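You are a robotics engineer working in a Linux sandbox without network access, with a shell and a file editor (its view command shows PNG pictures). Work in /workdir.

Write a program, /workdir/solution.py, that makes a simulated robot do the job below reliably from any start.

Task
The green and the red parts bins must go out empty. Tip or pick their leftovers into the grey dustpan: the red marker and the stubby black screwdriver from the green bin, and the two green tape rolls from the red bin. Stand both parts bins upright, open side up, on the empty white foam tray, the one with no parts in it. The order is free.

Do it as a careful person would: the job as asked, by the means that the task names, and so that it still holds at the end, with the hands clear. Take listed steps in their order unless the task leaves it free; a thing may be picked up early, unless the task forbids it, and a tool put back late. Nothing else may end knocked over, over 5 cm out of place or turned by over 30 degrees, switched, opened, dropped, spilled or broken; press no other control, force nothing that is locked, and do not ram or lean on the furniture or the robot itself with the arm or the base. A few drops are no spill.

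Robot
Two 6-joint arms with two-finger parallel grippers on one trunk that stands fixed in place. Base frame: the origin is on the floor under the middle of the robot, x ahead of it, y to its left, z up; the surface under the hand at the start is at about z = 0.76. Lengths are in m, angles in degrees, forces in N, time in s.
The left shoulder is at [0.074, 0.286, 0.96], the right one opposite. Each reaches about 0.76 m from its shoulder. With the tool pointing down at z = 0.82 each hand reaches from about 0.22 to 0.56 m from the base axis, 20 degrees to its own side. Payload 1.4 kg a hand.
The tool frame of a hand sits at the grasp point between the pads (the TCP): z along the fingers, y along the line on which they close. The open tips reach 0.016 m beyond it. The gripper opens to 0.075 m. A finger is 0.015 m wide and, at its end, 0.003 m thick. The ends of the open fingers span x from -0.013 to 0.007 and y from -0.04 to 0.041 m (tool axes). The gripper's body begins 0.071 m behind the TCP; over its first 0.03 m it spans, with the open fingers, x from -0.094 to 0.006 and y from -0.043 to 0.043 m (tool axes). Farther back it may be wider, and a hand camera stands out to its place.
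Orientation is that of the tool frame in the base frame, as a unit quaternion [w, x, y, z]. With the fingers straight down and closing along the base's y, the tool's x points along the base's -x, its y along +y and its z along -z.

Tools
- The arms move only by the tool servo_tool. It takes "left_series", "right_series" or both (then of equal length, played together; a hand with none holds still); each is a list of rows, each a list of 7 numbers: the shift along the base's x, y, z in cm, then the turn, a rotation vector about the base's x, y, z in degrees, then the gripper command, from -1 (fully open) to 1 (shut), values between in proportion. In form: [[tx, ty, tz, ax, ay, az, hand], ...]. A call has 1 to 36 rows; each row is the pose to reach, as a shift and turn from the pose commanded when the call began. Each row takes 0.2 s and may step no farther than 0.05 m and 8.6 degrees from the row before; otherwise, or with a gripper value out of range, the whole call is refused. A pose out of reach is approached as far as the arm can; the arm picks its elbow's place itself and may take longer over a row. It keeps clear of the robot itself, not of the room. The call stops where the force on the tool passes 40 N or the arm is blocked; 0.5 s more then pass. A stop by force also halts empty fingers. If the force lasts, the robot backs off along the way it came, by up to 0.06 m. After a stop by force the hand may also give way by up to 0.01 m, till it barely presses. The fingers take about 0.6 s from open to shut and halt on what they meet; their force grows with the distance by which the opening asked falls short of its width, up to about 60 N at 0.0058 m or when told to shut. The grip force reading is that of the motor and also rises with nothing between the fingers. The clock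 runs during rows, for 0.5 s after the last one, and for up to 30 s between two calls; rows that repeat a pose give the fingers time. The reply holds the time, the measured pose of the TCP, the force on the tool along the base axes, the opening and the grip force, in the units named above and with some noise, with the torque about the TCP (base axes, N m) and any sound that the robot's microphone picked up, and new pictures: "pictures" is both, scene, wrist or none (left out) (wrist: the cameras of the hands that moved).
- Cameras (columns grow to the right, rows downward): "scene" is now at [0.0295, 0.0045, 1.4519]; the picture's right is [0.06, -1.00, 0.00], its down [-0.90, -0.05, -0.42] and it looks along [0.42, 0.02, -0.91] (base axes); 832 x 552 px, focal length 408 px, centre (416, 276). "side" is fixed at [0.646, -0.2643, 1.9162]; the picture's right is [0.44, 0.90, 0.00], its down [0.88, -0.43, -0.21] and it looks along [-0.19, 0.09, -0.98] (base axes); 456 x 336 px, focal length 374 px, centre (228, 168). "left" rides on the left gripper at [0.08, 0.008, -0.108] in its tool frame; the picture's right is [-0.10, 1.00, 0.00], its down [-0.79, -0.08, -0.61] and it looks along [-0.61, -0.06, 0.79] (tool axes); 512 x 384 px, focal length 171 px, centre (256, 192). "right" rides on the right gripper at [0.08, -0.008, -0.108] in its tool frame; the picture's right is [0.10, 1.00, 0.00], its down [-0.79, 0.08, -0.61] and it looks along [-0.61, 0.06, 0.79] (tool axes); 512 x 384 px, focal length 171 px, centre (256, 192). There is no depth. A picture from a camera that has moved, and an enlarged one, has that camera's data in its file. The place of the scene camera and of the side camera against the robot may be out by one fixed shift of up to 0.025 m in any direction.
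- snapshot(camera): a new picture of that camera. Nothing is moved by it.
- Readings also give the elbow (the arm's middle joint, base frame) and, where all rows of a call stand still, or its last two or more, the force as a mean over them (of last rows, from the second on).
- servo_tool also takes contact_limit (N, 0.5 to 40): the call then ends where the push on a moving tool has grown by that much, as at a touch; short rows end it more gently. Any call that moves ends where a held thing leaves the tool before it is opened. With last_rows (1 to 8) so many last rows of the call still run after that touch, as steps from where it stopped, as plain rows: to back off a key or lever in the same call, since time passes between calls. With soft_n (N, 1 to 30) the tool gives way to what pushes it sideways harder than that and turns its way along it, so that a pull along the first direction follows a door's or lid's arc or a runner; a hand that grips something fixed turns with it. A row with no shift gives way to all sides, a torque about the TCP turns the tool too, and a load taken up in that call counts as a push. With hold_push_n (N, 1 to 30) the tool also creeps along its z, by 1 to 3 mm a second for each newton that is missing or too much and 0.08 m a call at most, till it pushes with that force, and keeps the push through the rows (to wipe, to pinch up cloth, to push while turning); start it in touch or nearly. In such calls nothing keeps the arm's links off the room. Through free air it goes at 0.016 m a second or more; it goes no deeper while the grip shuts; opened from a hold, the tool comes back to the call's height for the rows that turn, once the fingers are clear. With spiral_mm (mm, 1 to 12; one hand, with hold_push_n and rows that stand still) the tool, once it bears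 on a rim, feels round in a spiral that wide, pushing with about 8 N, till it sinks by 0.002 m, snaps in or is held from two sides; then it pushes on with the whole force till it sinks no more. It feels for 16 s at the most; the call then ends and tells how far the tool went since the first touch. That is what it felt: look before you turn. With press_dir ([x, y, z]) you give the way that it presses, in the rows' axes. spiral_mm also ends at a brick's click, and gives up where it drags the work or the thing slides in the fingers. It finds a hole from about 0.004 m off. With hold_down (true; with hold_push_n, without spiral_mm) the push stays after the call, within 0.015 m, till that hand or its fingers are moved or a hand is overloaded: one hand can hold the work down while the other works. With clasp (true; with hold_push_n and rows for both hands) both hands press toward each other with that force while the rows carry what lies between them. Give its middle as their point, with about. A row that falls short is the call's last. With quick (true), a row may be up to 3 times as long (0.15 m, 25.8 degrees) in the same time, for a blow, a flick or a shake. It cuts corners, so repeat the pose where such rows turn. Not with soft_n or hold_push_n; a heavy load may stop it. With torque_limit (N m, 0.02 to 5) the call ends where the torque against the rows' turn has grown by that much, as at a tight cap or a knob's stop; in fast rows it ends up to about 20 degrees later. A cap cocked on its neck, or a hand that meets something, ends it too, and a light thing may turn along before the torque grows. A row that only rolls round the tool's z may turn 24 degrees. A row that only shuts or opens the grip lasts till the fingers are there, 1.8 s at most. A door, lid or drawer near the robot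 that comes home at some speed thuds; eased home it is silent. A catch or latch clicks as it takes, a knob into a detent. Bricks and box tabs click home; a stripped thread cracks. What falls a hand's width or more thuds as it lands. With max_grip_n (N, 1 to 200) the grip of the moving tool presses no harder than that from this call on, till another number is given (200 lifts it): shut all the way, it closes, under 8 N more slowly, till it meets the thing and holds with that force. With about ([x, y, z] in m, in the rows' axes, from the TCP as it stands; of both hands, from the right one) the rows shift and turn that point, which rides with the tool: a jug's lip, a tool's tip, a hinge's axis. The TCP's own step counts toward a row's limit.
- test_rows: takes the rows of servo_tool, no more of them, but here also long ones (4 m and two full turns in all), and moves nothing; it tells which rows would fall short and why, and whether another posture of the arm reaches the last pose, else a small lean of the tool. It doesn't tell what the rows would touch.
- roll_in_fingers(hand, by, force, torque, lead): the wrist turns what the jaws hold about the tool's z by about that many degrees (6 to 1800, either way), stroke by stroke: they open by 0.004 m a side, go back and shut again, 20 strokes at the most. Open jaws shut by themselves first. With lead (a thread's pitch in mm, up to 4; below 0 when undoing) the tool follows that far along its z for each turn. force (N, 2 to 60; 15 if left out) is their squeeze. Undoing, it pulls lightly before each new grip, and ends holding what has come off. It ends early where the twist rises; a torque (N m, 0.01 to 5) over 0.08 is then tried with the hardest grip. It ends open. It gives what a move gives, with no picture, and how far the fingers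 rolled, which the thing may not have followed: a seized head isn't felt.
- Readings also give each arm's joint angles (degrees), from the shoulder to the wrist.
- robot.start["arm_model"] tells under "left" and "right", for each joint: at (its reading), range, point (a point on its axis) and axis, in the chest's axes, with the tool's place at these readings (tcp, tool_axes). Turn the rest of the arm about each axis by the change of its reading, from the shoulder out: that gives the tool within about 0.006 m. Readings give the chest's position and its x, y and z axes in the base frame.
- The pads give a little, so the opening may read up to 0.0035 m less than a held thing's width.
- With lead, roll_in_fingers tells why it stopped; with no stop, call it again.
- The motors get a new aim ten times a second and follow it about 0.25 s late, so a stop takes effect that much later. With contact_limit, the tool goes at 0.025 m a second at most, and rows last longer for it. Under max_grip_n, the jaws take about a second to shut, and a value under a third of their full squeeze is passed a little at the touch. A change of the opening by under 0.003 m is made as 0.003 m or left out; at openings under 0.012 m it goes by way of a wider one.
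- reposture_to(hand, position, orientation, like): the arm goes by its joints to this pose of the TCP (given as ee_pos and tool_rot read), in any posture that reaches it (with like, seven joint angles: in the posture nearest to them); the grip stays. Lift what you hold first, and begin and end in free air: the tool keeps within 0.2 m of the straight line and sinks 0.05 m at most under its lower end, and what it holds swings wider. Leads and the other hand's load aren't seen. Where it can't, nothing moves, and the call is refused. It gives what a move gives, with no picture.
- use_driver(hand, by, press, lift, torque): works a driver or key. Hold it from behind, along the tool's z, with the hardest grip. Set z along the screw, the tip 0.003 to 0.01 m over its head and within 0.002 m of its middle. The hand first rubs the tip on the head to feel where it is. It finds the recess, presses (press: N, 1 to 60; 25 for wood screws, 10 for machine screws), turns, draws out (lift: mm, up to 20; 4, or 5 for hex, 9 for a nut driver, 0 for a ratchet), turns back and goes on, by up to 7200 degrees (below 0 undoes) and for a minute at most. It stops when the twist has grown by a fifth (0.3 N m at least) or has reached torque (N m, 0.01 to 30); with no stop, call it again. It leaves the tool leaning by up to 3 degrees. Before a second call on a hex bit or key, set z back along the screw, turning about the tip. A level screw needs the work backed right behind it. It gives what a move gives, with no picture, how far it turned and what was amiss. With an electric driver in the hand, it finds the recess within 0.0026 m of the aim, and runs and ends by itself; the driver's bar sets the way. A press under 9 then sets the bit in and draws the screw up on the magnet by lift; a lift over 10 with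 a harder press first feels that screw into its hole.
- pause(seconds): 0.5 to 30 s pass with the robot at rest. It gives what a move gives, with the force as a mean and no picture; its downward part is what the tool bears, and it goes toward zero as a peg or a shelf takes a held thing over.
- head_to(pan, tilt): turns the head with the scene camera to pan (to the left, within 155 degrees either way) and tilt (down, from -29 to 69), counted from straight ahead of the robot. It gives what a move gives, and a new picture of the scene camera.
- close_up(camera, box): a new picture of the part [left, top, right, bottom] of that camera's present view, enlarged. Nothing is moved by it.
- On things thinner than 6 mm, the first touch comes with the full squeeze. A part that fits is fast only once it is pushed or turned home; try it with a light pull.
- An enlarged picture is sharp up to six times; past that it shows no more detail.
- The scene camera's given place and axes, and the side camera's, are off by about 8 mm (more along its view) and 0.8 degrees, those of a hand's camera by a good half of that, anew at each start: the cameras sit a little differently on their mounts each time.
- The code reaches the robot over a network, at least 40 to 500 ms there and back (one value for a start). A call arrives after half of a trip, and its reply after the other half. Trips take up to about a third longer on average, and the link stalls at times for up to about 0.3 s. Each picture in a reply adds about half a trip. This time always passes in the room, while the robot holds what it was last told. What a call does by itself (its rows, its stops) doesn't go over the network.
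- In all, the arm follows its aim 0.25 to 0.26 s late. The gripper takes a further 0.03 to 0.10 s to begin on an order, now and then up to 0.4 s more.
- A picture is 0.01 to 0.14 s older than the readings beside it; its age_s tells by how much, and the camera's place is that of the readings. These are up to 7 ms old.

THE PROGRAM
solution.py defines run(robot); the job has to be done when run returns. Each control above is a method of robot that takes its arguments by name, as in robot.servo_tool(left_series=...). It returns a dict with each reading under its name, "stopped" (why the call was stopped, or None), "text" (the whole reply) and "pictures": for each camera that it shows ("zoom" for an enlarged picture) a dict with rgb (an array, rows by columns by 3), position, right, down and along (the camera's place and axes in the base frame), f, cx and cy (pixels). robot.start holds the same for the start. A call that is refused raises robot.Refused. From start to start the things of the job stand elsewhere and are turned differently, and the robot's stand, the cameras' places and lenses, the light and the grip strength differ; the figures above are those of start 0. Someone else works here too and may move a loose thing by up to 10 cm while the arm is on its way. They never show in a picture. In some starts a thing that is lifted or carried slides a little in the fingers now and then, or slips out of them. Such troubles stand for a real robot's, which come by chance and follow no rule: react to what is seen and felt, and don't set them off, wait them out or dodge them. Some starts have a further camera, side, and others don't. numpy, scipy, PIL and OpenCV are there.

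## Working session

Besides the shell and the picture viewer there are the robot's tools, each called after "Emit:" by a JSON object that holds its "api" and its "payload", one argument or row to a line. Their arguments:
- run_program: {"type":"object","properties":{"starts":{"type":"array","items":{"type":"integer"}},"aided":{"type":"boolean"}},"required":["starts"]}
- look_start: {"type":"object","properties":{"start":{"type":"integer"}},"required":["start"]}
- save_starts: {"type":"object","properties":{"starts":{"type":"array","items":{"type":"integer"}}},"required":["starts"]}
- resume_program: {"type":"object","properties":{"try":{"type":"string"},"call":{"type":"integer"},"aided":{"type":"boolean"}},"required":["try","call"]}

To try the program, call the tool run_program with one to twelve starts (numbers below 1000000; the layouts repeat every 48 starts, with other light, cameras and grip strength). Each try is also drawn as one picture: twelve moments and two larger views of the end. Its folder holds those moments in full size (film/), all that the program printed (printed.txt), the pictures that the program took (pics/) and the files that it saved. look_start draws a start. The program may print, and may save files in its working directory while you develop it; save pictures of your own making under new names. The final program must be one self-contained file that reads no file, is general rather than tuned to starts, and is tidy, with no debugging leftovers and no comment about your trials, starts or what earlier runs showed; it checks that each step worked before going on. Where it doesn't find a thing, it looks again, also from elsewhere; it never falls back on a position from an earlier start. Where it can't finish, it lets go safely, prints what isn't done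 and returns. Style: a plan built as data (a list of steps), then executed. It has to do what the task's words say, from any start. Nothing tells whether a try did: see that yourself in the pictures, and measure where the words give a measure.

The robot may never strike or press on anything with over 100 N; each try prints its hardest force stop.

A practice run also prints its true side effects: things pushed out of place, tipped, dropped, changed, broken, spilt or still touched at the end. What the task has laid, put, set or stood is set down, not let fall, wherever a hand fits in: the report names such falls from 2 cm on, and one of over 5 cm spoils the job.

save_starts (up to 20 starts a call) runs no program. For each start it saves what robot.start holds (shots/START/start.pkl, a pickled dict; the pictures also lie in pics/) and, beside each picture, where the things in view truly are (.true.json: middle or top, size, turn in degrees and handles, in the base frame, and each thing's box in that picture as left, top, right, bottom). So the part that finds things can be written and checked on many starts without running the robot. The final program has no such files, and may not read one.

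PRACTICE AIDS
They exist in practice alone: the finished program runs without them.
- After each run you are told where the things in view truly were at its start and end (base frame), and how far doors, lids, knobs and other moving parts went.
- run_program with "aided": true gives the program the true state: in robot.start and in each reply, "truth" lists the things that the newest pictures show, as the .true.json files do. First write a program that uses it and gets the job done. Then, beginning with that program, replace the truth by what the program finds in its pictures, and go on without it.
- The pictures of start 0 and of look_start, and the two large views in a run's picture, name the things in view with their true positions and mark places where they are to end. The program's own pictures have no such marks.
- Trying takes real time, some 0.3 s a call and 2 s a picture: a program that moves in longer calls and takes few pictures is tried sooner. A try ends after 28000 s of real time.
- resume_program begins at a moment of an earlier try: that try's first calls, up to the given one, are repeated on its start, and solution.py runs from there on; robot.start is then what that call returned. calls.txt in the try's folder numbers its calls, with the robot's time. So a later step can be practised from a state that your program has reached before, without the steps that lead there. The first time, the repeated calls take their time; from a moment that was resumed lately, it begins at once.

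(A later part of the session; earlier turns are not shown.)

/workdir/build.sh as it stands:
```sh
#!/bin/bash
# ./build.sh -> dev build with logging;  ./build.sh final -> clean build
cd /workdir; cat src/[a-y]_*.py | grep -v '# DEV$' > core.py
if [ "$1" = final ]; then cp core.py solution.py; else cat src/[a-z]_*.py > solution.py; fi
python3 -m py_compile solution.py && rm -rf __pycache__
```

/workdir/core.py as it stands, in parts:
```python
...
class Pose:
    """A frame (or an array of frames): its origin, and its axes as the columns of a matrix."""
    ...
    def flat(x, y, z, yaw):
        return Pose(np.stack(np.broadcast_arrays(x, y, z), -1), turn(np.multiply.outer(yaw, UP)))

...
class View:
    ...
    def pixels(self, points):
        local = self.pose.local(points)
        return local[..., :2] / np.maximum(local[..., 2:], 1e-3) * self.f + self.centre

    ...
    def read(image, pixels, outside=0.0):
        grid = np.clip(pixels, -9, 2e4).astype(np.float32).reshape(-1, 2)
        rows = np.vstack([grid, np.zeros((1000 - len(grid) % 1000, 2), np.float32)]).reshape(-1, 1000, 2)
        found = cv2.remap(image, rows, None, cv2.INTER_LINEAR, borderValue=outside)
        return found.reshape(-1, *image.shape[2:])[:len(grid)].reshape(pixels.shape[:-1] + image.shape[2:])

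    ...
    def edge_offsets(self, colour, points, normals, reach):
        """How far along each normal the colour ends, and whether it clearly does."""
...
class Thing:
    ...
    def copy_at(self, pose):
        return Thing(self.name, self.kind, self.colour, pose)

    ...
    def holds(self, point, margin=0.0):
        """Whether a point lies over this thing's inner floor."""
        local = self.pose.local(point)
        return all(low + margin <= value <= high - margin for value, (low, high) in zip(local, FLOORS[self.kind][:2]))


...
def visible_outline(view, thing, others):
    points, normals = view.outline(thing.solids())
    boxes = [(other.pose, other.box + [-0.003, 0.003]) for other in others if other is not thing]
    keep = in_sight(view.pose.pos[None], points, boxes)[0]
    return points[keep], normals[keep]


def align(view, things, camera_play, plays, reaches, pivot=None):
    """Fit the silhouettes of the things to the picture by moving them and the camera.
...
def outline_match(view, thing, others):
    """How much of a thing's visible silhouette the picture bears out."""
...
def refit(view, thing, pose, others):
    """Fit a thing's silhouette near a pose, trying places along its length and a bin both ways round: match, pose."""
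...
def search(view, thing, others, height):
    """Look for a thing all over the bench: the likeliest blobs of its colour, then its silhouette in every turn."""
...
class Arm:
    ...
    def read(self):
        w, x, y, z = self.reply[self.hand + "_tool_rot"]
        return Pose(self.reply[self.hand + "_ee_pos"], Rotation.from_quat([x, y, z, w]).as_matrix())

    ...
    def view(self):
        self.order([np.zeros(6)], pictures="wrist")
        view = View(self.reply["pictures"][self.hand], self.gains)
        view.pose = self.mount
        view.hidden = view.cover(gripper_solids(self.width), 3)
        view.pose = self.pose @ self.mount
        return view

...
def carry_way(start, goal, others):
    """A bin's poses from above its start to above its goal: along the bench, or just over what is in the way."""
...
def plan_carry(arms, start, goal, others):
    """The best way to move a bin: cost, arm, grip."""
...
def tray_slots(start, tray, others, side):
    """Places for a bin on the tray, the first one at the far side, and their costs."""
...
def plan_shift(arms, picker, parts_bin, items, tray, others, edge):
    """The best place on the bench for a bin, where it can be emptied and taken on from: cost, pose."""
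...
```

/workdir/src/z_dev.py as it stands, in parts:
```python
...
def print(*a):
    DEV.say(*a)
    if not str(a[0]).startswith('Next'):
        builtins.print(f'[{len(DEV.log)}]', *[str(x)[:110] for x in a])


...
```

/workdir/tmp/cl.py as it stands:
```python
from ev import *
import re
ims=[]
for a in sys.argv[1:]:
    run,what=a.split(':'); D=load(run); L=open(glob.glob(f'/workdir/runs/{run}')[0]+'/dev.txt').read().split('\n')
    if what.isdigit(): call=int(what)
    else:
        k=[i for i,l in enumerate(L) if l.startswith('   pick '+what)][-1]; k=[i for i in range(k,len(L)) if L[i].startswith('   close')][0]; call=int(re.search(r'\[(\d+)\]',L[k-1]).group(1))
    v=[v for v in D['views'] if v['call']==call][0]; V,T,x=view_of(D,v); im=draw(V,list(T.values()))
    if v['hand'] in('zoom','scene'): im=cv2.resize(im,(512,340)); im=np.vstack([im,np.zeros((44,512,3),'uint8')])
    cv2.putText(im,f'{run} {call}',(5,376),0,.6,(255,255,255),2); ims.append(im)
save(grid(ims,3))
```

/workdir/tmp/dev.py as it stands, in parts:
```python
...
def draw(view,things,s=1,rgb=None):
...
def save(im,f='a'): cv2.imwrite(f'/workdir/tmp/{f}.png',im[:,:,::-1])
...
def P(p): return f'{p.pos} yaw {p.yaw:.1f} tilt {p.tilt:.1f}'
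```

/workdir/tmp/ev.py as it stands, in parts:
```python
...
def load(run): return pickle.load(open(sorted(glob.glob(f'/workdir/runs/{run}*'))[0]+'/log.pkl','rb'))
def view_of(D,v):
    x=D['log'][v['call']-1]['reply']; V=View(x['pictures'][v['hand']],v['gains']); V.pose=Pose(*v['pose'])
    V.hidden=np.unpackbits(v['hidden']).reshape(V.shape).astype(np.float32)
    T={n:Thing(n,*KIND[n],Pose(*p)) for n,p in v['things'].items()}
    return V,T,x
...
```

```bash
cd /workdir && cut -c1-200 runs/018_start0/dev.txt | grep -v settle | grep -v lower | sed -n 1,200p | grep -n -E 'Next|Trouble|CHAOS|carry|pick|survey|gre/' | cut -c1-220 | tail -70
```

```text
53:  [99] survey tra 0.97/78 red 0.65/102 gre 0.82/99 dus 0.89/151 | tra 0.460,-0.475,0 red 0.430,-0.566,-179 gre 0.362,-0.160,1 dus 0.374,0.255,0 edge 0.264
54:  [100]   dus/ta 0.031,0.056,0 s0.93 | dus/ta 0.077,0.000,0 s0.94 | gre/ma -0.014,-0.000,178 s0.91 | gre/sc 0.064,0.001,95 s0.91 |
55:Next: the marker into the dustpan
56:   carry green bin 0.1 right [ 0.    -0.073  0.095] 0.03 [ 0.11 -0.01  0.  ] -21 tilt 18
64:  [121] survey tra 1.00/103 red 0.63/102 gre 0.89/95 dus 0.81/151 | tra 0.460,-0.475,0 red 0.429,-0.566,-179 gre 0.371,-0.008,-21 dus 0.374,0.256,1 edge 0.264
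65:  [122]   dus/ta 0.031,0.055,0 s0.94 | dus/ta 0.077,-0.000,0 s0.94 | gre/ma -0.013,-0.001,180 s0.91 | gre/sc 0.064,0.003,95 s0.69 |
66:Next: the marker into the dustpan
67:CHAOS ('push', 'marker', 1, 0.066)
69:  [124]   gre/ma -0.015,-0.001,179 s0.92 | gre/sc 0.065,-0.001,97 s0.82 |
70:   pick marker 0.8 0.0 0.066
74:  [136] survey tra 1.00/102 red 0.66/102 gre 0.90/94 dus 0.81/151 | tra 0.460,-0.475,0 red 0.430,-0.566,-179 gre 0.371,-0.017,-25 dus 0.374,0.256,1 edge 0.264
75:  [137]   dus/ta 0.031,0.055,0 s0.94 | dus/ta 0.077,-0.000,0 s0.94 | gre/ma -0.017,-0.043,169 s0.90 | gre/sc 0.064,0.002,94 s0.73 |
76:Next: the marker into the dustpan
77:   carry green bin 0.1 left [0.    0.073 0.095] 0.03 [ 0.11 -0.07  0.  ] -40 tilt 18
85:  [160] survey tra 1.00/102 red 0.63/102 gre 0.95/95 dus 0.89/148 | tra 0.460,-0.476,0 red 0.429,-0.566,-179 gre 0.372,-0.072,-40 dus 0.374,0.255,0 edge 0.264
86:  [161]   dus/ta 0.031,0.056,0 s0.94 | dus/ta 0.077,0.000,0 s0.94 | gre/ma -0.018,-0.041,170 s0.88 | gre/sc 0.063,0.004,94 s0.81 |
87:Next: the marker into the dustpan
89:  [164]   gre/sc 0.063,0.009,105 s0.60 | old:gre/ma -0.018,-0.041,170 s0.88 |
90:   pick marker 9.3 0.0 -0.028
95:  [181] survey tra 1.00/102 red 0.62/102 gre 0.98/95 dus 0.89/149 | tra 0.460,-0.476,0 red 0.429,-0.566,-179 gre 0.372,-0.072,-40 dus 0.374,0.255,0 edge 0.264
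96:  [182]   dus/ta 0.031,0.056,0 s0.94 | dus/ta 0.077,0.000,0 s0.94 | gre/ma -0.007,-0.024,147 s0.88 | gre/sc 0.063,0.004,94 s0.80 |
97:Next: the marker into the dustpan
98:   carry green bin 0.1 left [0.    0.073 0.095] 0.03 [ 0.095 -0.01   0.   ] -25 tilt 18
106:  [204] survey tra 1.00/103 red 0.64/102 gre 0.87/95 dus 0.81/145 | tra 0.460,-0.475,0 red 0.430,-0.566,-179 gre 0.356,-0.008,-26 dus 0.374,0.256,1 edge 0.264
107:  [205]   dus/ta 0.031,0.055,0 s0.94 | dus/ta 0.077,-0.000,0 s0.94 | gre/ma -0.005,-0.025,147 s0.96 | gre/sc 0.064,0.002,94 s0.67 |
108:Next: the marker into the dustpan
109:   carry green bin 0.1 left [0.    0.073 0.095] 0.03 [ 0.095 -0.     0.   ] -18 tilt 18
116:  [221] survey tra 1.00/102 red 0.65/102 gre 0.85/117 dus 0.80/151 | tra 0.460,-0.475,0 red 0.430,-0.566,-179 gre 0.358,0.001,-18 dus 0.374,0.256,1 edge 0.264
117:  [222]   dus/ta 0.031,0.055,0 s0.94 | dus/ta 0.077,-0.000,0 s0.94 | gre/ma -0.005,-0.026,146 s0.98 | gre/sc 0.064,0.003,94 s0.68 |
118:Next: the marker into the dustpan
119:   carry green bin 0.1 left [ 0.    -0.073  0.095] 0.03 [ 0.095 -0.08   0.   ] -78 tilt 18
127:  [244] survey tra 1.00/102 red 0.64/102 gre 1.00/112 dus 0.90/147 | tra 0.460,-0.476,0 red 0.429,-0.566,-179 gre 0.359,-0.080,-79 dus 0.374,0.255,0 edge 0.264
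128:  [245]   dus/ta 0.031,0.056,0 s0.94 | dus/ta 0.077,0.000,0 s0.94 | gre/ma -0.007,-0.023,148 s0.68 | gre/sc 0.065,0.004,94 s0.64 |
129:Next: the screwdriver into the dustpan
130:   carry green bin 0.1 left [ 0.    -0.073  0.095] 0.03 [ 0.11 -0.01  0.  ] -94 tilt 18
138:  [270] survey tra 1.00/102 red 0.65/102 gre 0.90/93 dus 0.88/134 | tra 0.460,-0.475,0 red 0.430,-0.566,-179 gre 0.373,-0.012,-95 dus 0.374,0.256,1 edge 0.264
139:  [271]   dus/ta 0.031,0.055,0 s0.94 | dus/ta 0.077,-0.000,0 s0.94 | gre/ma -0.008,-0.022,149 s0.63 | gre/sc 0.065,0.002,91 s0.61 |
140:Next: the screwdriver into the dustpan
142:  [274]   gre/ma -0.012,-0.022,147 s0.70 | gre/sc 0.064,-0.000,91 s0.68 |
143:   pick screwdriver 1.4 0.06 0
152:  [294] survey tra 1.00/103 red 0.64/102 gre 0.90/93 dus 0.89/134 | tra 0.460,-0.475,0 red 0.430,-0.566,-179 gre 0.373,-0.012,-94 dus 0.374,0.256,1 edge 0.264
153:  [295]   dus/ta 0.031,0.055,0 s0.94 | dus/ta 0.077,-0.000,0 s0.94 | dus/sc 0.045,-0.079,0 s0.65 | gre/ma -0.008,-0.022,149 s0.64 |
154:Next: the green bin onto the tray
155:Trouble: the green bin is not empty
157:  [296] survey tra 1.00/102 red 0.65/102 gre 0.90/93 dus 0.89/133 | tra 0.460,-0.475,0 red 0.430,-0.566,-179 gre 0.373,-0.012,-95 dus 0.374,0.256,0 edge 0.264
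158:  [297]   dus/ta 0.031,0.055,0 s0.94 | dus/ta 0.077,-0.000,0 s0.94 | dus/sc 0.045,-0.079,0 s0.65 | gre/ma -0.008,-0.022,149 s0.64 |
159:Next: the green bin onto the tray
160:Trouble: the green bin is not empty
162:  [298] survey tra 1.00/102 red 0.66/104 gre 0.90/93 dus 0.89/133 | tra 0.460,-0.475,0 red 0.430,-0.566,-179 gre 0.373,-0.012,-95 dus 0.374,0.256,0 edge 0.264
163:  [299]   dus/ta 0.031,0.055,0 s0.94 | dus/ta 0.077,-0.000,0 s0.94 | dus/sc 0.045,-0.079,0 s0.65 | gre/ma -0.008,-0.022,149 s0.64 |
164:Next: the green bin onto the tray
165:Trouble: the green bin is not empty
167:  [300] survey tra 1.00/102 red 0.67/104 gre 0.90/93 dus 0.89/133 | tra 0.460,-0.475,0 red 0.430,-0.566,-179 gre 0.373,-0.012,-95 dus 0.374,0.256,1 edge 0.264
168:  [301]   dus/ta 0.031,0.055,0 s0.94 | dus/ta 0.077,-0.000,0 s0.94 | dus/sc 0.045,-0.079,0 s0.65 | gre/ma -0.008,-0.022,149 s0.64 |
169:Next: the green bin onto the tray
170:Trouble: the green bin is not empty
172:  [302] survey tra 1.00/102 red 0.65/104 gre 0.89/93 dus 0.89/134 | tra 0.460,-0.475,0 red 0.430,-0.566,-179 gre 0.373,-0.012,-95 dus 0.374,0.256,0 edge 0.264
173:  [303]   dus/ta 0.031,0.055,0 s0.94 | dus/ta 0.077,-0.000,0 s0.94 | dus/sc 0.045,-0.079,0 s0.65 | gre/ma -0.008,-0.022,149 s0.64 |
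174:Next: the green bin onto the tray
175:Trouble: the green bin is not empty
177:  [304] survey tra 1.00/102 red 0.65/102 gre 0.91/93 dus 0.88/133 | tra 0.460,-0.475,0 red 0.430,-0.566,-179 gre 0.373,-0.012,-95 dus 0.374,0.256,0 edge 0.264
178:  [305]   dus/ta 0.031,0.055,0 s0.94 | dus/ta 0.077,-0.000,0 s0.94 | dus/sc 0.045,-0.079,-0 s0.65 | gre/ma -0.008,-0.022,149 s0.64 |
179:Next: the green bin onto the tray
180:Trouble: the green bin is not empty
182:  [306] survey tra 1.00/102 red 0.66/102 gre 0.91/93 dus 0.89/133 | tra 0.460,-0.475,0 red 0.430,-0.566,-179 gre 0.373,-0.012,-95 dus 0.374,0.256,0 edge 0.264
183:  [307]   dus/ta 0.031,0.055,0 s0.94 | dus/ta 0.077,-0.000,0 s0.94 | dus/sc 0.045,-0.079,0 s0.65 | gre/ma -0.008,-0.022,149 s0.63 |
184:Next: the green bin onto the tray
185:Trouble: the green bin is not empty
186:  [308] survey tra 1.00/101 red 0.63/102 gre 0.90/93 dus 0.89/133 | tra 0.460,-0.475,0 red 0.429,-0.566,-179 gre 0.373,-0.012,-95 dus 0.374,0.256,1 edge 0.264
187:  [309]   dus/ta 0.031,0.055,0 s0.94 | dus/ta 0.077,-0.000,0 s0.94 | dus/sc 0.045,-0.079,0 s0.65 | gre/ma -0.008,-0.022,149 s0.63 |
```

```bash
cd /workdir && ls runs/018_start0 runs/018_start8; cat tmp/pc.py; cat tmp/dev.py
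```

```text
runs/018_start0:
calls.txt
dev.txt
film
film.png
log.pkl
pics
printed.txt
solution.py

runs/018_start8:
calls.txt
dev.txt
film
film.png
log.pkl
pics
printed.txt
solution.py
from ev import *
import core, time
class FA(Arm):
    def __init__(s,h): s.hand=h; s.shift=np.zeros(3); s.twist=np.zeros(3)
arms=[FA('left'),FA('right')]
def marg(start,goal,others):
    c,arm,g=plan_carry(arms,start,goal,others)
    if arm is None: return 'none'
    way=carry_way(start,goal,others)
    return f"c{c:.1f} {arm.hand[0]} m{arm.margin(way[0]@g.pose):.2f}/{arm.margin(way@g.pose).min():.2f} al{g.pose.pos[0]:.2f} t{180-g.pose.tilt:.0f}"
for s in range(30):
    tr=json.load(open(f'/workdir/shots/{s}/pics/000_scene.true.json'))
    tr=tr if isinstance(tr,list) else tr.get('things',tr)
    T=truth_things(tr)
    if len(T)<4: print(s,'missing',list(T)); continue
    red=T['red']; others=[T[k] for k in T if k!='red']; edge=T['tray'].pose.pos[0]-.185
    c,slot=plan_stand(arms,red.pose,T['tray'],others,1)
    out=f"{s:2d} red {red.pose.pos[:2]} gr {T['green'].pose.pos[:2]} | {c:.1f} "+(marg(red.pose,slot,others) if slot else '')
    c2,goal=plan_shift(arms,arms[0],red,[],T['tray'],others,edge)
    c3,slot=plan_stand(arms,goal,T['tray'],others,1)
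    print(out,'| shift',goal.pos[:2],f'{wrap(goal.yaw-red.pose.yaw):.0f} {c3:.1f}',marg(goal,slot,others))
import sys,pickle,json,glob; sys.path.insert(0,'/workdir')
from core import *
np.set_printoptions(linewidth=200,suppress=True,precision=3)
def truth_things(tr):
    out={}
    for t in tr:
        if 'centre' not in t: continue
        c=t['centre']
        if t['name']=='red reject bin': out['red']=Thing('red','bin','red',Pose.flat(c[0],c[1],c[2]-.0625,t['yaw']-90))
        if t['name']=='green parts bin': out['green']=Thing('green','bin','green',Pose.flat(c[0],c[1],c[2]-.0625,t['yaw']-90))
        if t['name']=='dustpan': out['pan']=Thing('pan','pan','grey',Pose.flat(c[0],c[1],.76,t['yaw']))
        if t['name']=='side base tray' and c[0]<.7: out['tray']=Thing('tray','tray','white',Pose.flat(c[0],c[1],.76,t['yaw']+90))
    return out
def draw(view,things,s=1,rgb=None):
    im=(np.clip(view.rgb,0,1)**0.75*255).astype('uint8') if rgb is None else rgb.copy()
    im[view.hidden>.5]//=2
    im=cv2.resize(im,None,fx=s,fy=s,interpolation=cv2.INTER_CUBIC)
    for t in things:
        p,n=visible_outline(view,t,things)
        if not len(p): continue
        m,c=view.edge_offsets(t.colour,p,n,3)
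        for q,mm,cc in zip(view.pixels(p),m,c):
            cv2.circle(im,tuple(np.int32(((q+.5)*s-.5)*8)),8,(255,255,0) if cc and abs(mm)<2 else (255,0,255),-1,shift=3)
    return im
def save(im,f='a'): cv2.imwrite(f'/workdir/tmp/{f}.png',im[:,:,::-1])
def grid(ims,n):
    ims=list(ims)+[np.zeros_like(ims[0])]*(-len(ims)%n)
    return np.vstack([np.hstack(ims[k:k+n]) for k in range(0,len(ims),n)])
def P(p): return f'{p.pos} yaw {p.yaw:.1f} tilt {p.tilt:.1f}'
```

```bash
cd /workdir && cut -c1-220 runs/018_start8/dev.txt | grep -v settle | grep -v lower | grep -v survey | sed -n 1,110p
```

```text
   search tray 0.79
   search red bin 0.84
   search green bin 0.97
   search dustpan 0.81
  [4]   red/ta 0.050,-0.001,0 s0.98 | red/ta -0.050,-0.001,0 s0.96 | gre/ma -0.021,0.000,180 s0.98 | gre/sc 0.067,0.005,80 s0.72 |
Next: a tape roll into the dustpan
  [7] look tra 1.00/2 red 0.85/144 gre 1.00/47 dus 0.97/40 d [ 1.9  5.4 -4.4] [ 3.4  1.9 -2.3]
  [7]   red/ta 0.051,-0.000,0 s0.98 | red/ta -0.046,0.000,0 s0.80 |
   pick tape 0.9 0.075 0
  [12] look tra 1.00/6 red 0.88/139 gre 0.98/52 dus 0.98/41 d [ 0.2  0.6 -0.2] [-0.3 -0.1 -0.2]
  [12]   red/ta 0.051,-0.000,0 s0.98 | red/ta -0.047,0.001,0 s0.86 |
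   pick tape 0.9 0.075 0
  [18] look red 0.84/274 gre 1.00/21 dus 0.87/61 d [0.  1.2 1.2] [ 0.5 -0.7  1.5]
   close [] 0.0
   eased [ 0.0057 -0.0015  0.017 ] [-2.6, 1.7, 0.9]
Trouble: the fingers came down on the tape
  [30]   red/ta 0.031,-0.036,0 s0.97 | red/ta -0.050,-0.001,0 s0.96 | gre/ma -0.021,-0.000,180 s0.98 | gre/sc 0.067,0.006,81 s0.71 |
Next: a tape roll into the dustpan
   carry red bin 0.2 left [ 0.    -0.073  0.095] 0.03 [0.11 0.03 0.  ] -180 tilt 30
  [32] look red 0.98/122 gre 1.00/28 dus 0.93/72 d [ 3.2 -3.5 -4.2] [-0.7  1.1 -0.5]
  [37] look red 0.97/93 gre 1.00/27 dus 0.98/82 d [0.2 0.1 0.7] [-0.2  0.4 -0.5]
   recheck 0.94 0.005
   width 0.0029
  [45] watch tra 0.97/187 red 0.81/93 gre 0.85/149 dus 1.00/10 d [4.6 0.7 0. ] [-0.   0.   2.3]
  [50] watch tra 0.97/186 red 0.77/97 gre 0.91/149 d [ 0.1 -3.3  0. ] [ 0.  -0.  -0.9]
  [52] !! ["left hand out of reach, approached as far as the arm can: row 1 (row 1: the arm can't take that pose from this posture; short by 0.0 m and 4.0 degrees)"] None
  [57]   red/ta 0.032,-0.035,0 s0.98 | red/ta -0.048,-0.000,0 s0.98 | gre/ma -0.021,-0.000,180 s0.98 | gre/sc 0.067,0.006,81 s0.71 |
Next: a tape roll into the dustpan
  [59] look tra 0.40/5 red 0.95/146 gre 0.74/23 dus 1.00/49 d [-3.  -0.3  7.1] [ 1.4 -2.2 -1.3]
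  [59]   red/ta -0.050,-0.000,0 s0.94 | red/ta 0.031,-0.034,0 s0.83 |
   pick tape 0.9 0.075 0
  [66] look red 0.80/184 gre 0.83/24 dus 0.94/80 d [-1.7 -1.2 -0.9] [-0.2 -0.7  0.1]
   close [] 0.0
   width 0.0603
CHAOS ('drop', 'tape', 0.35)
   drop tape 1.7 [0.03  0.06  0.003] -120.00000000000001
Trouble: (chaos) the held thing left the tool
  [77]   dus/ta 0.012,-0.097,0 s0.84 | red/ta -0.049,-0.000,0 s0.97 | gre/ma -0.021,-0.000,180 s0.98 | gre/sc 0.067,0.006,81 s0.71 |
Next: the other tape roll into the dustpan
  [79] look tra 1.00/7 red 0.99/105 gre 0.98/42 dus 0.97/35 d [-0.5  3.8 -4.2] [-0.3  1.9  0. ]
  [79]   red/ta -0.052,0.000,0 s0.98 |
   pick tape 0.9 0.075 0
  [86] look red 0.96/57 d [-0.  -1.4  2.6] [ 0.3 -1.3 -0.1]
   close [] 0.28
   width 0.0613
   drop tape 0.0 [0.075 0.03  0.003] 105.00000000000001
  [97] look tra 0.88/8 red 0.74/57 gre 0.90/10 dus 0.54/139 d [-2.5 -5.5 -1.5] [-1.3  1.9 -0. ]
  [99] look tra 1.00/6 red 0.97/37 dus 0.58/156 d [-1.8  0.2  0.4] [ 0.  -0.3  0.1]
  [109]   dus/ta 0.073,0.028,0 s0.94 | dus/ta 0.012,-0.097,0 s0.86 | gre/ma -0.021,-0.000,180 s0.98 | gre/sc 0.067,0.005,80 s0.73 |
Next: the red bin onto the tray
   carry red bin 2.4 right [0.06  0.073 0.103] 0.03 [-0.028 -0.09   0.02 ] 180 tilt 35
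  [112] look tra 0.81/27 red 0.95/148 gre 0.95/130 dus 1.00/19 d [ 1.9 -1.7 -1.5] [ 2.   0.9 -4.4]
  [114] look tra 0.67/18 red 0.94/125 gre 0.93/120 dus 1.00/12 d [-0.4 -1.2  0.5] [0.3 0.2 0.2]
   recheck 0.75 0.003
   width 0.0027
  [121] hold 0.77/126 d [ 4.2  1.1 -0.9] [-1.5  0.6 -0.8] w 0.0027
  [122] watch tra 0.00/2 red 1.00/96 gre 1.00/2 dus 0.98/48 d [ 1.2 -2.6 -8.9] [ 0.1 -0.7 -0.9]
  [124] hold 0.74/129 d [8.8 1.3 6. ] [ 1.   3.  -1.2] w 0.0027
  [125] watch tra 0.93/148 red 0.90/215 gre 0.80/123 d [ 7.2 -2.4  3.1] [ 1.4 -0.2  0.4]
  [128] hold 0.59/128 d [ 4.4  0.6 -1.1] [-1.7  2.8 -1. ] w 0.0027
  [129] watch tra 0.95/166 red 0.83/208 gre 0.81/112 d [ 3.7  5.6 -3.8] [ 1.8  1.  -0.3]
  [140]   dus/ta 0.073,0.028,0 s0.94 | dus/ta 0.012,-0.098,0 s0.87 | gre/ma -0.020,-0.001,-180 s0.98 | gre/sc 0.067,0.005,80 s0.73 |
Next: the marker into the dustpan
   carry green bin 0.1 right [0.    0.073 0.095] 0.03 [0.11 0.01 0.  ] -172 tilt 18
  [142] look tra 1.00/53 red 1.00/37 gre 0.99/106 dus 1.00/53 d [-10.5   3.6  11.1] [-3.6 -0.7 -0.2]
  [145] look tra 0.98/54 red 1.00/36 gre 0.90/133 dus 1.00/51 d [-0.7  2.1  0.1] [-0.2  0.   0.2]
   recheck 0.93 0.003
   width 0.0027
  [151] watch red 0.82/91 gre 0.89/133 dus 0.54/26 d [ 0.4 -9.8  0. ] [0.  0.  0.1]
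  [156] watch tra 0.61/28 red 0.88/105 gre 0.84/110 dus 0.67/51 d [ 0.4 -0.8  0. ] [ 0.   0.  -0.4]
  [164]   dus/ta 0.074,0.027,0 s0.95 | dus/ta 0.011,-0.099,0 s0.88 | gre/ma -0.022,-0.001,180 s0.98 | gre/sc 0.066,0.003,84 s0.84 |
Next: the marker into the dustpan
  [167] look tra 0.98/60 gre 0.84/102 dus 0.94/95 d [ 2.   9.9 -0.3] [ 0.9 -1.  -0.1]
  [167]   gre/ma -0.023,-0.001,180 s0.93 | gre/sc 0.062,0.000,84 s0.72 |
   pick marker 0.3 0.046 0
  [171] look gre 1.00/56 d [ 0.  -0.1  1.1] [ 0.2 -0.8  0. ]
   close [0.0016] 0.06
   width 0.016
   drop marker 1.2 [ 0.05  -0.03   0.003] 0.0
  [179] look tra 0.89/9 gre 0.85/84 dus 0.87/206 d [-6.9 -2.2 -1.1] [-1.3  1.7 -0.6]
  [181] look gre 0.77/92 dus 0.84/238 d [0.7 1.7 1.3] [0.  0.2 0.3]
  [188]   dus/ta 0.074,0.027,0 s0.95 | dus/ta 0.011,-0.099,0 s0.88 | dus/ma 0.053,-0.030,-1 s0.67 | gre/sc 0.065,0.002,84 s0.87 |
Next: the screwdriver into the dustpan
  [191] look tra 0.33/12 gre 0.93/163 dus 0.67/15 d [ 8.5 -3.   0.5] [ 1.3 -1.8 -0.2]
  [191]   gre/sc 0.066,0.007,93 s0.65 |
   pick screwdriver 1.3 0.05 0
  [196] look tra 0.72/18 gre 0.92/152 d [-0.5 -1.5 -0.2] [ 0.1 -0.3 -0.1]
  [196]   gre/sc 0.066,0.004,93 s0.65 |
   pick screwdriver 1.2 0.05 0
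  [203] look gre 0.90/152 d [2.  3.2 2.2] [0.  0.4 0.2]
   close [] 0.0
   width 0.0336
CHAOS ('drop', 'screwdriver', 0.55)
   drop screwdriver 35.8 [ 0.08  -0.075  0.003] 0.0
Trouble: (chaos) the held thing left the tool
  [216]   dus/ta 0.074,0.027,0 s0.95 | dus/ma 0.053,-0.031,-2 s0.66 | old:dus/ta 0.011,-0.099,0 s0.88 |
Next: the screwdriver into the dustpan
  [219] look tra 0.90/21 gre 0.98/125 d [-0.  -2.2 -1.6] [ 1.  -0.6  0.6]
  [219]   
  [222] look tra 1.00/23 gre 0.90/72 dus 0.95/192 d [-10.8  -1.8  -5.5] [-2.9  0.9 -0.5]
  [222]   dus/ta 0.074,0.029,0 s0.91 | dus/ma 0.050,-0.031,-0 s0.73 |
  [224] look gre 0.82/38 dus 0.74/179 d [3.5 0.2 2.7] [1.4 1.3 0.6]
  [224]   dus/ta 0.073,0.028,0 s0.98 | dus/ma 0.046,-0.032,-1 s0.72 |
  [226]   ben/sc 0.167,0.105,-2 s0.83 |
  [228] look tra 0.97/40 red 0.00/1 gre 0.98/91 dus 0.99/98 d [-0.9  3.7  1.2] [-0.3 -0.6 -0.5]
  [228]   ben/sc 0.163,0.107,-2 s0.77 |
   pick screwdriver 54.1 0.06 0
Trouble: the hand has no room to take the screwdriver
  [231]   dus/ta 0.074,0.026,0 s0.94 | dus/ma 0.053,-0.031,-1 s0.66 |
Next: the other tape roll into the dustpan
```

View /workdir/runs/018_start8/film.png

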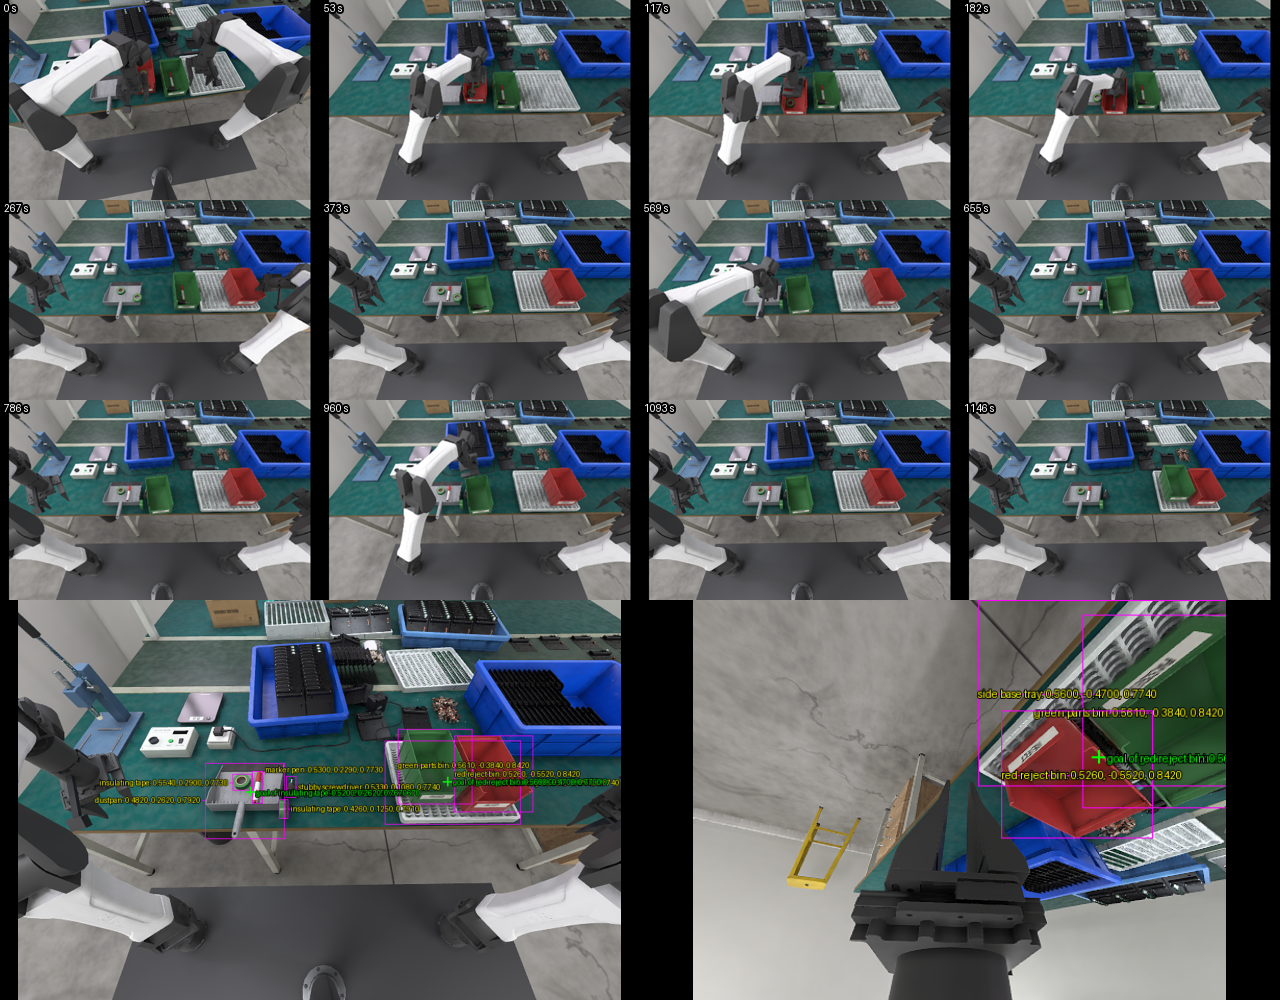

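```bash
cd /workdir && ./build.sh && cd tmp && python3 cl.py 018_start8:77 018_start8:99 018_start8:188 018_start8:216 018_start8:222 018_start8:228
```

```text
(no output)
```

View /workdir/tmp/a.png

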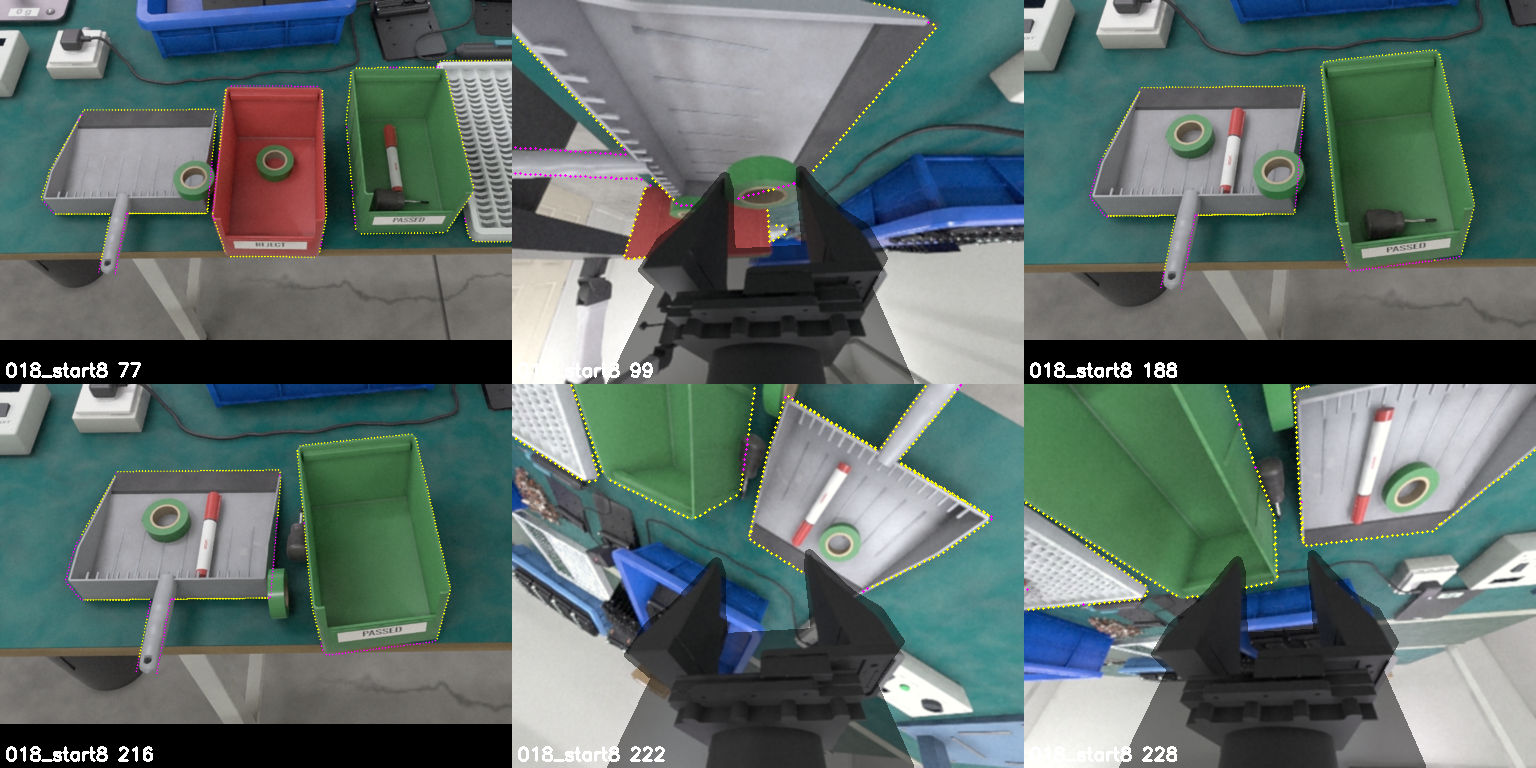

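```bash
cd /workdir && grep -n -A14 "falltray" runs/018_start16/dev.txt | cut -c1-220; cat > tmp/s16.py <<'E'
from ev import *
class FA(Arm):
    def __init__(s,h): s.hand=h; s.shift=np.zeros(3); s.twist=np.zeros(3)
arms=[FA('left'),FA('right')]
D=load('018_start16'); v=[v for v in D['views'] if v['tag']=='survey'][-1]; V,T,x=view_of(D,v)
for t in T.values(): print(t.name,P(t.pose))
g=T['green bin']; others=[t for t in T.values() if t is not g]
slots,costs=tray_slots(g.pose,T['tray'],others,1); k=np.argsort(costs)[:5]; print(costs[k],slots.pos[k])
for i in k:
    way=carry_way(g.pose,slots[i],others); print(way.pos[:,2], plan_carry(arms,g.pose,slots[i],others)[0])
print(plan_shift(arms,arms[0],g,[],T['tray'],others,v['edge']))
save(draw(V,list(T.values()),2)[400:800,700:1500])
E
cd tmp && python3 s16.py
```

```text
204:CHAOS ('falltray', 'green bin')
205-Trouble: (chaos) the held thing left the tool
206-   search red bin 0.86
207-   search green bin 0.66
208-  [275] survey tra 0.89/64 red 0.63/79 gre 0.49/73 dus 0.92/142 | tra 0.524,-0.419,1 red 0.489,-0.498,-179 gre 0.554,-0.331,-92 dus 0.434,0.307,1 edge 0.326
209-  [276]   dus/ta 0.082,0.007,0 s0.94 | dus/ta 0.023,0.051,0 s0.94 | dus/ma 0.057,-0.049,-16 s0.86 | dus/sc 0.024,-0.097,-23 s0.47 |
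210-Next: the green bin onto the tray
211-Trouble: no hand can take the green bin to the tray
212-   search green bin 0.68
213-  [277] survey tra 0.89/64 red 0.65/79 gre 0.49/73 dus 0.92/145 | tra 0.524,-0.419,1 red 0.489,-0.498,-179 gre 0.554,-0.331,-92 dus 0.434,0.307,1 edge 0.326
214-  [278]   dus/ta 0.082,0.007,0 s0.94 | dus/ta 0.023,0.051,0 s0.94 | dus/ma 0.057,-0.049,-16 s0.86 | dus/sc 0.022,-0.097,-25 s0.47 |
215-Next: the green bin onto the tray
216-Trouble: no hand can take the green bin to the tray
217-   search green bin 0.68
218-  [279] survey tra 0.89/64 red 0.65/79 gre 0.49/73 dus 0.92/143 | tra 0.524,-0.419,1 red 0.489,-0.498,-179 gre 0.554,-0.331,-92 dus 0.434,0.307,1 edge 0.326
tray [ 0.524 -0.419  0.76 ] yaw 0.8 tilt 0.0
red bin [ 0.489 -0.498  0.78 ] yaw -178.7 tilt 0.0
green bin [ 0.554 -0.33   0.78 ] yaw -91.6 tilt 0.0
dustpan [0.434 0.307 0.76 ] yaw 0.8 tilt 0.0
[0.973 0.973 0.973 1.004 1.004] [[ 0.523 -0.329  0.78 ]
 [ 0.495 -0.329  0.78 ]
 [ 0.509 -0.329  0.78 ]
 [ 0.495 -0.333  0.78 ]
 [ 0.509 -0.333  0.78 ]]
[0.95 0.95 0.95 0.95 0.93] inf
[0.95 0.95 0.95 0.95 0.95 0.93] inf
[0.95 0.95 0.95 0.95 0.95 0.93] inf
[0.95 0.95 0.95 0.95 0.95 0.93] inf
[0.95 0.95 0.95 0.95 0.95 0.93] inf
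(inf, None)
```

View /workdir/tmp/a.png

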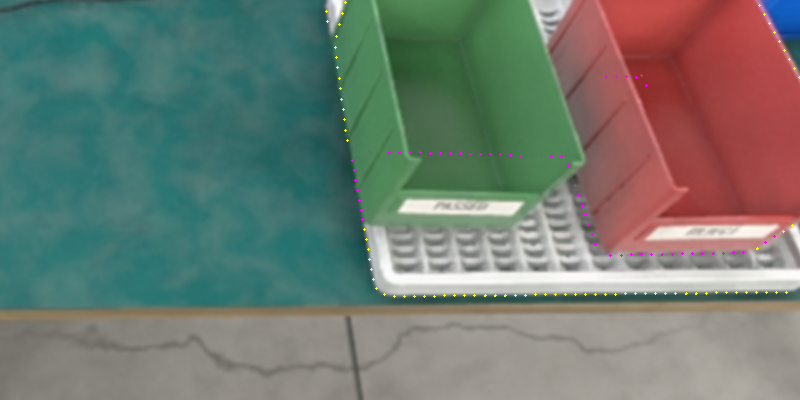

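```bash
cd /workdir/tmp && cat >> s16.py <<'E'
for z in (.76,.78,.788,.8):
  for yaw in (150,180,210,-90):
    t=g.copy_at(Pose.flat(.54,-.3,z,yaw)); align(V,[t],np.zeros(6),[[0.05, 0.05, 0.01, 0, 0, 30]], [20, 16, 12, 8, 5, 3, 3]); print(z,yaw,round(outline_match(V,t,others),2),P(t.pose))
t=g.copy_at(Pose.flat(.54,-.3,.785,180)); align(V,[t],np.zeros(6),[[0.05, 0.05, 0.01, 5, 5, 30]], [20, 16, 12, 8, 5, 3, 3]); print(round(outline_match(V,t,others),2),P(t.pose))
print([ (q['name'],q['centre'],q['yaw'],q.get('tilt')) for q in x['truth'] if 'bin' in q['name'] or 'side' in q['name']])
T['green bin']=t
save(draw(V,list(T.values()),2)[200:700,700:1500])
E
python3 s16.py | tail -19
```

```text
[0.95 0.95 0.95 0.95 0.95 0.93] inf
(inf, None)
0.76 150 0.81 [ 0.52  -0.292  0.775] yaw -179.7 tilt 0.0
0.76 180 0.81 [ 0.52  -0.292  0.775] yaw -179.7 tilt 0.0
0.76 210 0.81 [ 0.52  -0.292  0.775] yaw -179.7 tilt 0.0
0.76 -90 0.34 [ 0.532 -0.307  0.76 ] yaw -109.5 tilt 0.0
0.78 150 0.83 [ 0.518 -0.29   0.777] yaw -179.8 tilt 0.0
0.78 180 0.83 [ 0.518 -0.29   0.777] yaw -179.8 tilt 0.0
0.78 210 0.83 [ 0.518 -0.29   0.778] yaw -179.8 tilt 0.0
0.78 -90 0.45 [ 0.554 -0.331  0.779] yaw -91.8 tilt 0.0
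0.788 150 0.83 [ 0.517 -0.29   0.779] yaw -179.9 tilt 0.0
0.788 180 0.83 [ 0.517 -0.29   0.779] yaw -179.8 tilt 0.0
0.788 210 0.83 [ 0.517 -0.29   0.779] yaw -179.8 tilt 0.0
0.788 -90 0.43 [ 0.548 -0.328  0.787] yaw -91.3 tilt 0.0
0.8 150 0.46 [ 0.543 -0.286  0.785] yaw -179.8 tilt 0.0
0.8 180 0.82 [ 0.516 -0.289  0.78 ] yaw -179.8 tilt 0.0
0.8 210 0.82 [ 0.516 -0.289  0.78 ] yaw -179.8 tilt 0.0
0.8 -90 0.39 [ 0.533 -0.323  0.8  ] yaw -92.6 tilt 0.0
0.93 [ 0.52  -0.289  0.774] yaw -179.3 tilt 3.3Traceback (most recent call last):
  File "/workdir/tmp/s16.py", line 17, in <module>
    print([ (q['name'],q['centre'],q['yaw'],q.get('tilt')) for q in x['truth'] if 'bin' in q['name'] or 'side' in q['name']])
                       ~^^^^^^^^^^
KeyError: 'centre'
```

View /workdir/tmp/a.png

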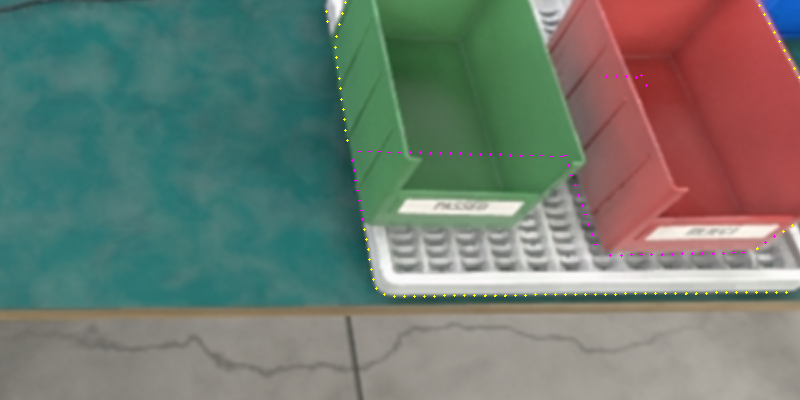

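```bash
cd /workdir/tmp && cat > s16.py <<'E'
from ev import *
import core
D=load('018_start16'); v=[v for v in D['views'] if v['tag']=='survey'][-1]; V,T,x=view_of(D,v)
g=T['green bin']; others=[t for t in T.values() if t is not g]
om=core.outline_match
def spy(view,t,o):
    s=om(view,t,o); print(round(s,2),P(t.pose)); return s
core.outline_match=spy
p=core.search(V,g,others,lambda p:.78 if T['tray'].holds(p) else .76); print('->',P(p))
print(core.refit(V,g,p,others))
E
python3 s16.py
```

```text
0.22 [ 0.619 -0.338  0.78 ] yaw -109.9 tilt 0.0
0.69 [ 0.558 -0.332  0.776] yaw -91.5 tilt 0.0
0.26 [ 0.578 -0.291  0.775] yaw -11.7 tilt 0.0
0.38 [ 0.574 -0.289  0.779] yaw 0.1 tilt 0.0
0.16 [ 0.548 -0.321  0.784] yaw 14.2 tilt 0.0
0.18 [ 0.615 -0.338  0.781] yaw 69.7 tilt 0.0
0.18 [ 0.619 -0.338  0.779] yaw 70.8 tilt 0.0
0.58 [ 0.558 -0.332  0.776] yaw 88.5 tilt 0.0
0.24 [ 0.646 -0.304  0.78 ] yaw 159.6 tilt 0.0
0.48 [ 0.546 -0.289  0.779] yaw -179.9 tilt 0.0
0.18 [ 0.604 -0.343  0.781] yaw -120.0 tilt 0.0
0.21 [ 0.623 -0.34   0.78 ] yaw -110.5 tilt 0.0
-> [ 0.558 -0.332  0.776] yaw -91.5 tilt 0.0
0.15 [ 0.563 -0.232  0.776] yaw -93.8 tilt 0.0
0.31 [ 0.559 -0.248  0.776] yaw 89.3 tilt 0.0
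0.21 [ 0.56  -0.26   0.776] yaw -93.3 tilt 0.0
0.31 [ 0.56  -0.248  0.776] yaw 88.9 tilt 0.0
0.25 [ 0.559 -0.283  0.776] yaw -93.6 tilt 0.0
0.19 [ 0.559 -0.285  0.776] yaw 85.6 tilt 0.0
0.23 [ 0.557 -0.307  0.776] yaw -94.2 tilt 0.0
0.59 [ 0.557 -0.331  0.776] yaw 87.4 tilt 0.0
0.7 [ 0.557 -0.332  0.776] yaw -92.1 tilt 0.0
0.59 [ 0.557 -0.332  0.776] yaw 87.9 tilt 0.0
0.29 [ 0.553 -0.357  0.776] yaw -95.3 tilt 0.0
0.24 [ 0.553 -0.357  0.776] yaw 84.7 tilt 0.0
0.22 [ 0.552 -0.382  0.776] yaw -93.6 tilt 0.0
0.18 [ 0.552 -0.382  0.776] yaw 86.4 tilt 0.0
0.17 [ 0.554 -0.407  0.776] yaw -91.5 tilt 0.0
0.14 [ 0.554 -0.407  0.776] yaw 88.5 tilt 0.0
0.1 [ 0.548 -0.431  0.776] yaw -94.9 tilt 0.0
0.08 [ 0.548 -0.431  0.776] yaw 85.1 tilt 0.0
(np.float64(0.7000618923867675), <core.Pose object at 0x7fcdec24dd90>)
```

```bash
cd /workdir/tmp && cat > sp.py <<'E'
from ev import *
import collections
R=collections.defaultdict(list)
def spill(view,thing,others,d=4):
    p,n=visible_outline(view,thing,others)
    if len(p)<40: return None
    miss,clear=view.edge_offsets(thing.colour,p,n,3)
    out=view.pixels(p)+d*n
    s=np.minimum(view.read(view.colour[thing.colour]*(1-view.hidden),out),view.read(view.colour[thing.colour]*(1-view.hidden),out+4*n))
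    return np.mean(clear&(abs(miss)<2)),np.mean(s*~clear)
for run in sorted(glob.glob('/workdir/runs/017_*')):
    D=load(run.split('/')[-1])
    for v in D['views']:
        if v['tag'] not in('survey','look','watch'): continue
        V,T,x=view_of(D,v)
        for t in T.values():
            r=spill(V,t,list(T.values()))
            if r: R[v['tag'],t.name].append((*r,run[-11:],v['call']))
for k in sorted(R):
    a=np.array([r[:2] for r in R[k]]); d=a[:,0]-a[:,1]
    print(k,len(a),'match',np.percentile(a[:,0],[0,2,10,50]),'spill',np.percentile(a[:,1],[50,90,98,100]),'diff',np.percentile(d,[0,2,10,50]),R[k][np.argmin(d)][2:])
E
time python3 sp.py
```

```text
('look', 'dustpan') 128 match [0.68  0.748 0.817 0.915] spill [0.    0.036 0.058 0.121] diff [0.68  0.707 0.797 0.902] ('017_start28', 52)
('look', 'green bin') 134 match [0.503 0.547 0.801 0.947] spill [0.    0.027 0.181 0.435] diff [0.096 0.475 0.653 0.947] ('017_start25', 27)
('look', 'red bin') 91 match [0.733 0.773 0.858 0.969] spill [0.    0.    0.027 0.067] diff [0.667 0.773 0.857 0.969] ('017_start23', 85)
('look', 'tray') 20 match [0.927 0.929 0.94  0.976] spill [0. 0. 0. 0.] diff [0.927 0.929 0.94  0.976] ('017_start18', 114)
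('survey', 'dustpan') 68 match [0.825 0.829 0.856 0.912] spill [0.049 0.067 0.071 0.074] diff [0.769 0.784 0.789 0.864] ('017_start28', 82)
('survey', 'green bin') 68 match [0.653 0.693 0.802 0.966] spill [0.    0.042 0.157 0.157] diff [0.609 0.609 0.666 0.966] ('017_start25', 99)
('survey', 'red bin') 68 match [0.627 0.643 0.675 0.843] spill [0. 0. 0. 0.] diff [0.627 0.643 0.675 0.843] ('017_start27', 115)
('survey', 'tray') 68 match [0.956 0.96  0.963 0.983] spill [0. 0. 0. 0.] diff [0.956 0.96  0.963 0.983] ('/017_start4', 99)
('watch', 'dustpan') 9 match [0.706 0.745 0.903 1.   ] spill [0. 0. 0. 0.] diff [0.706 0.745 0.903 1.   ] ('017_start23', 130)
('watch', 'green bin') 64 match [0.382 0.622 0.693 0.823] spill [0.    0.125 0.221 0.269] diff [0.28  0.392 0.576 0.807] ('017_start27', 176)
('watch', 'red bin') 49 match [0.548 0.56  0.643 0.832] spill [0.    0.    0.005 0.007] diff [0.548 0.56  0.643 0.832] ('017_start25', 85)
('watch', 'tray') 54 match [0.854 0.867 0.949 0.982] spill [0. 0. 0. 0.] diff [0.854 0.867 0.949 0.982] ('017_start27', 73)
real	0m5.051s
user	0m4.856s
sys	0m0.462s
```

```bash
cd /workdir/tmp && python3 cl.py 017_start25:27 017_start25:99 017_start27:176
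```

```text
(no output)
```

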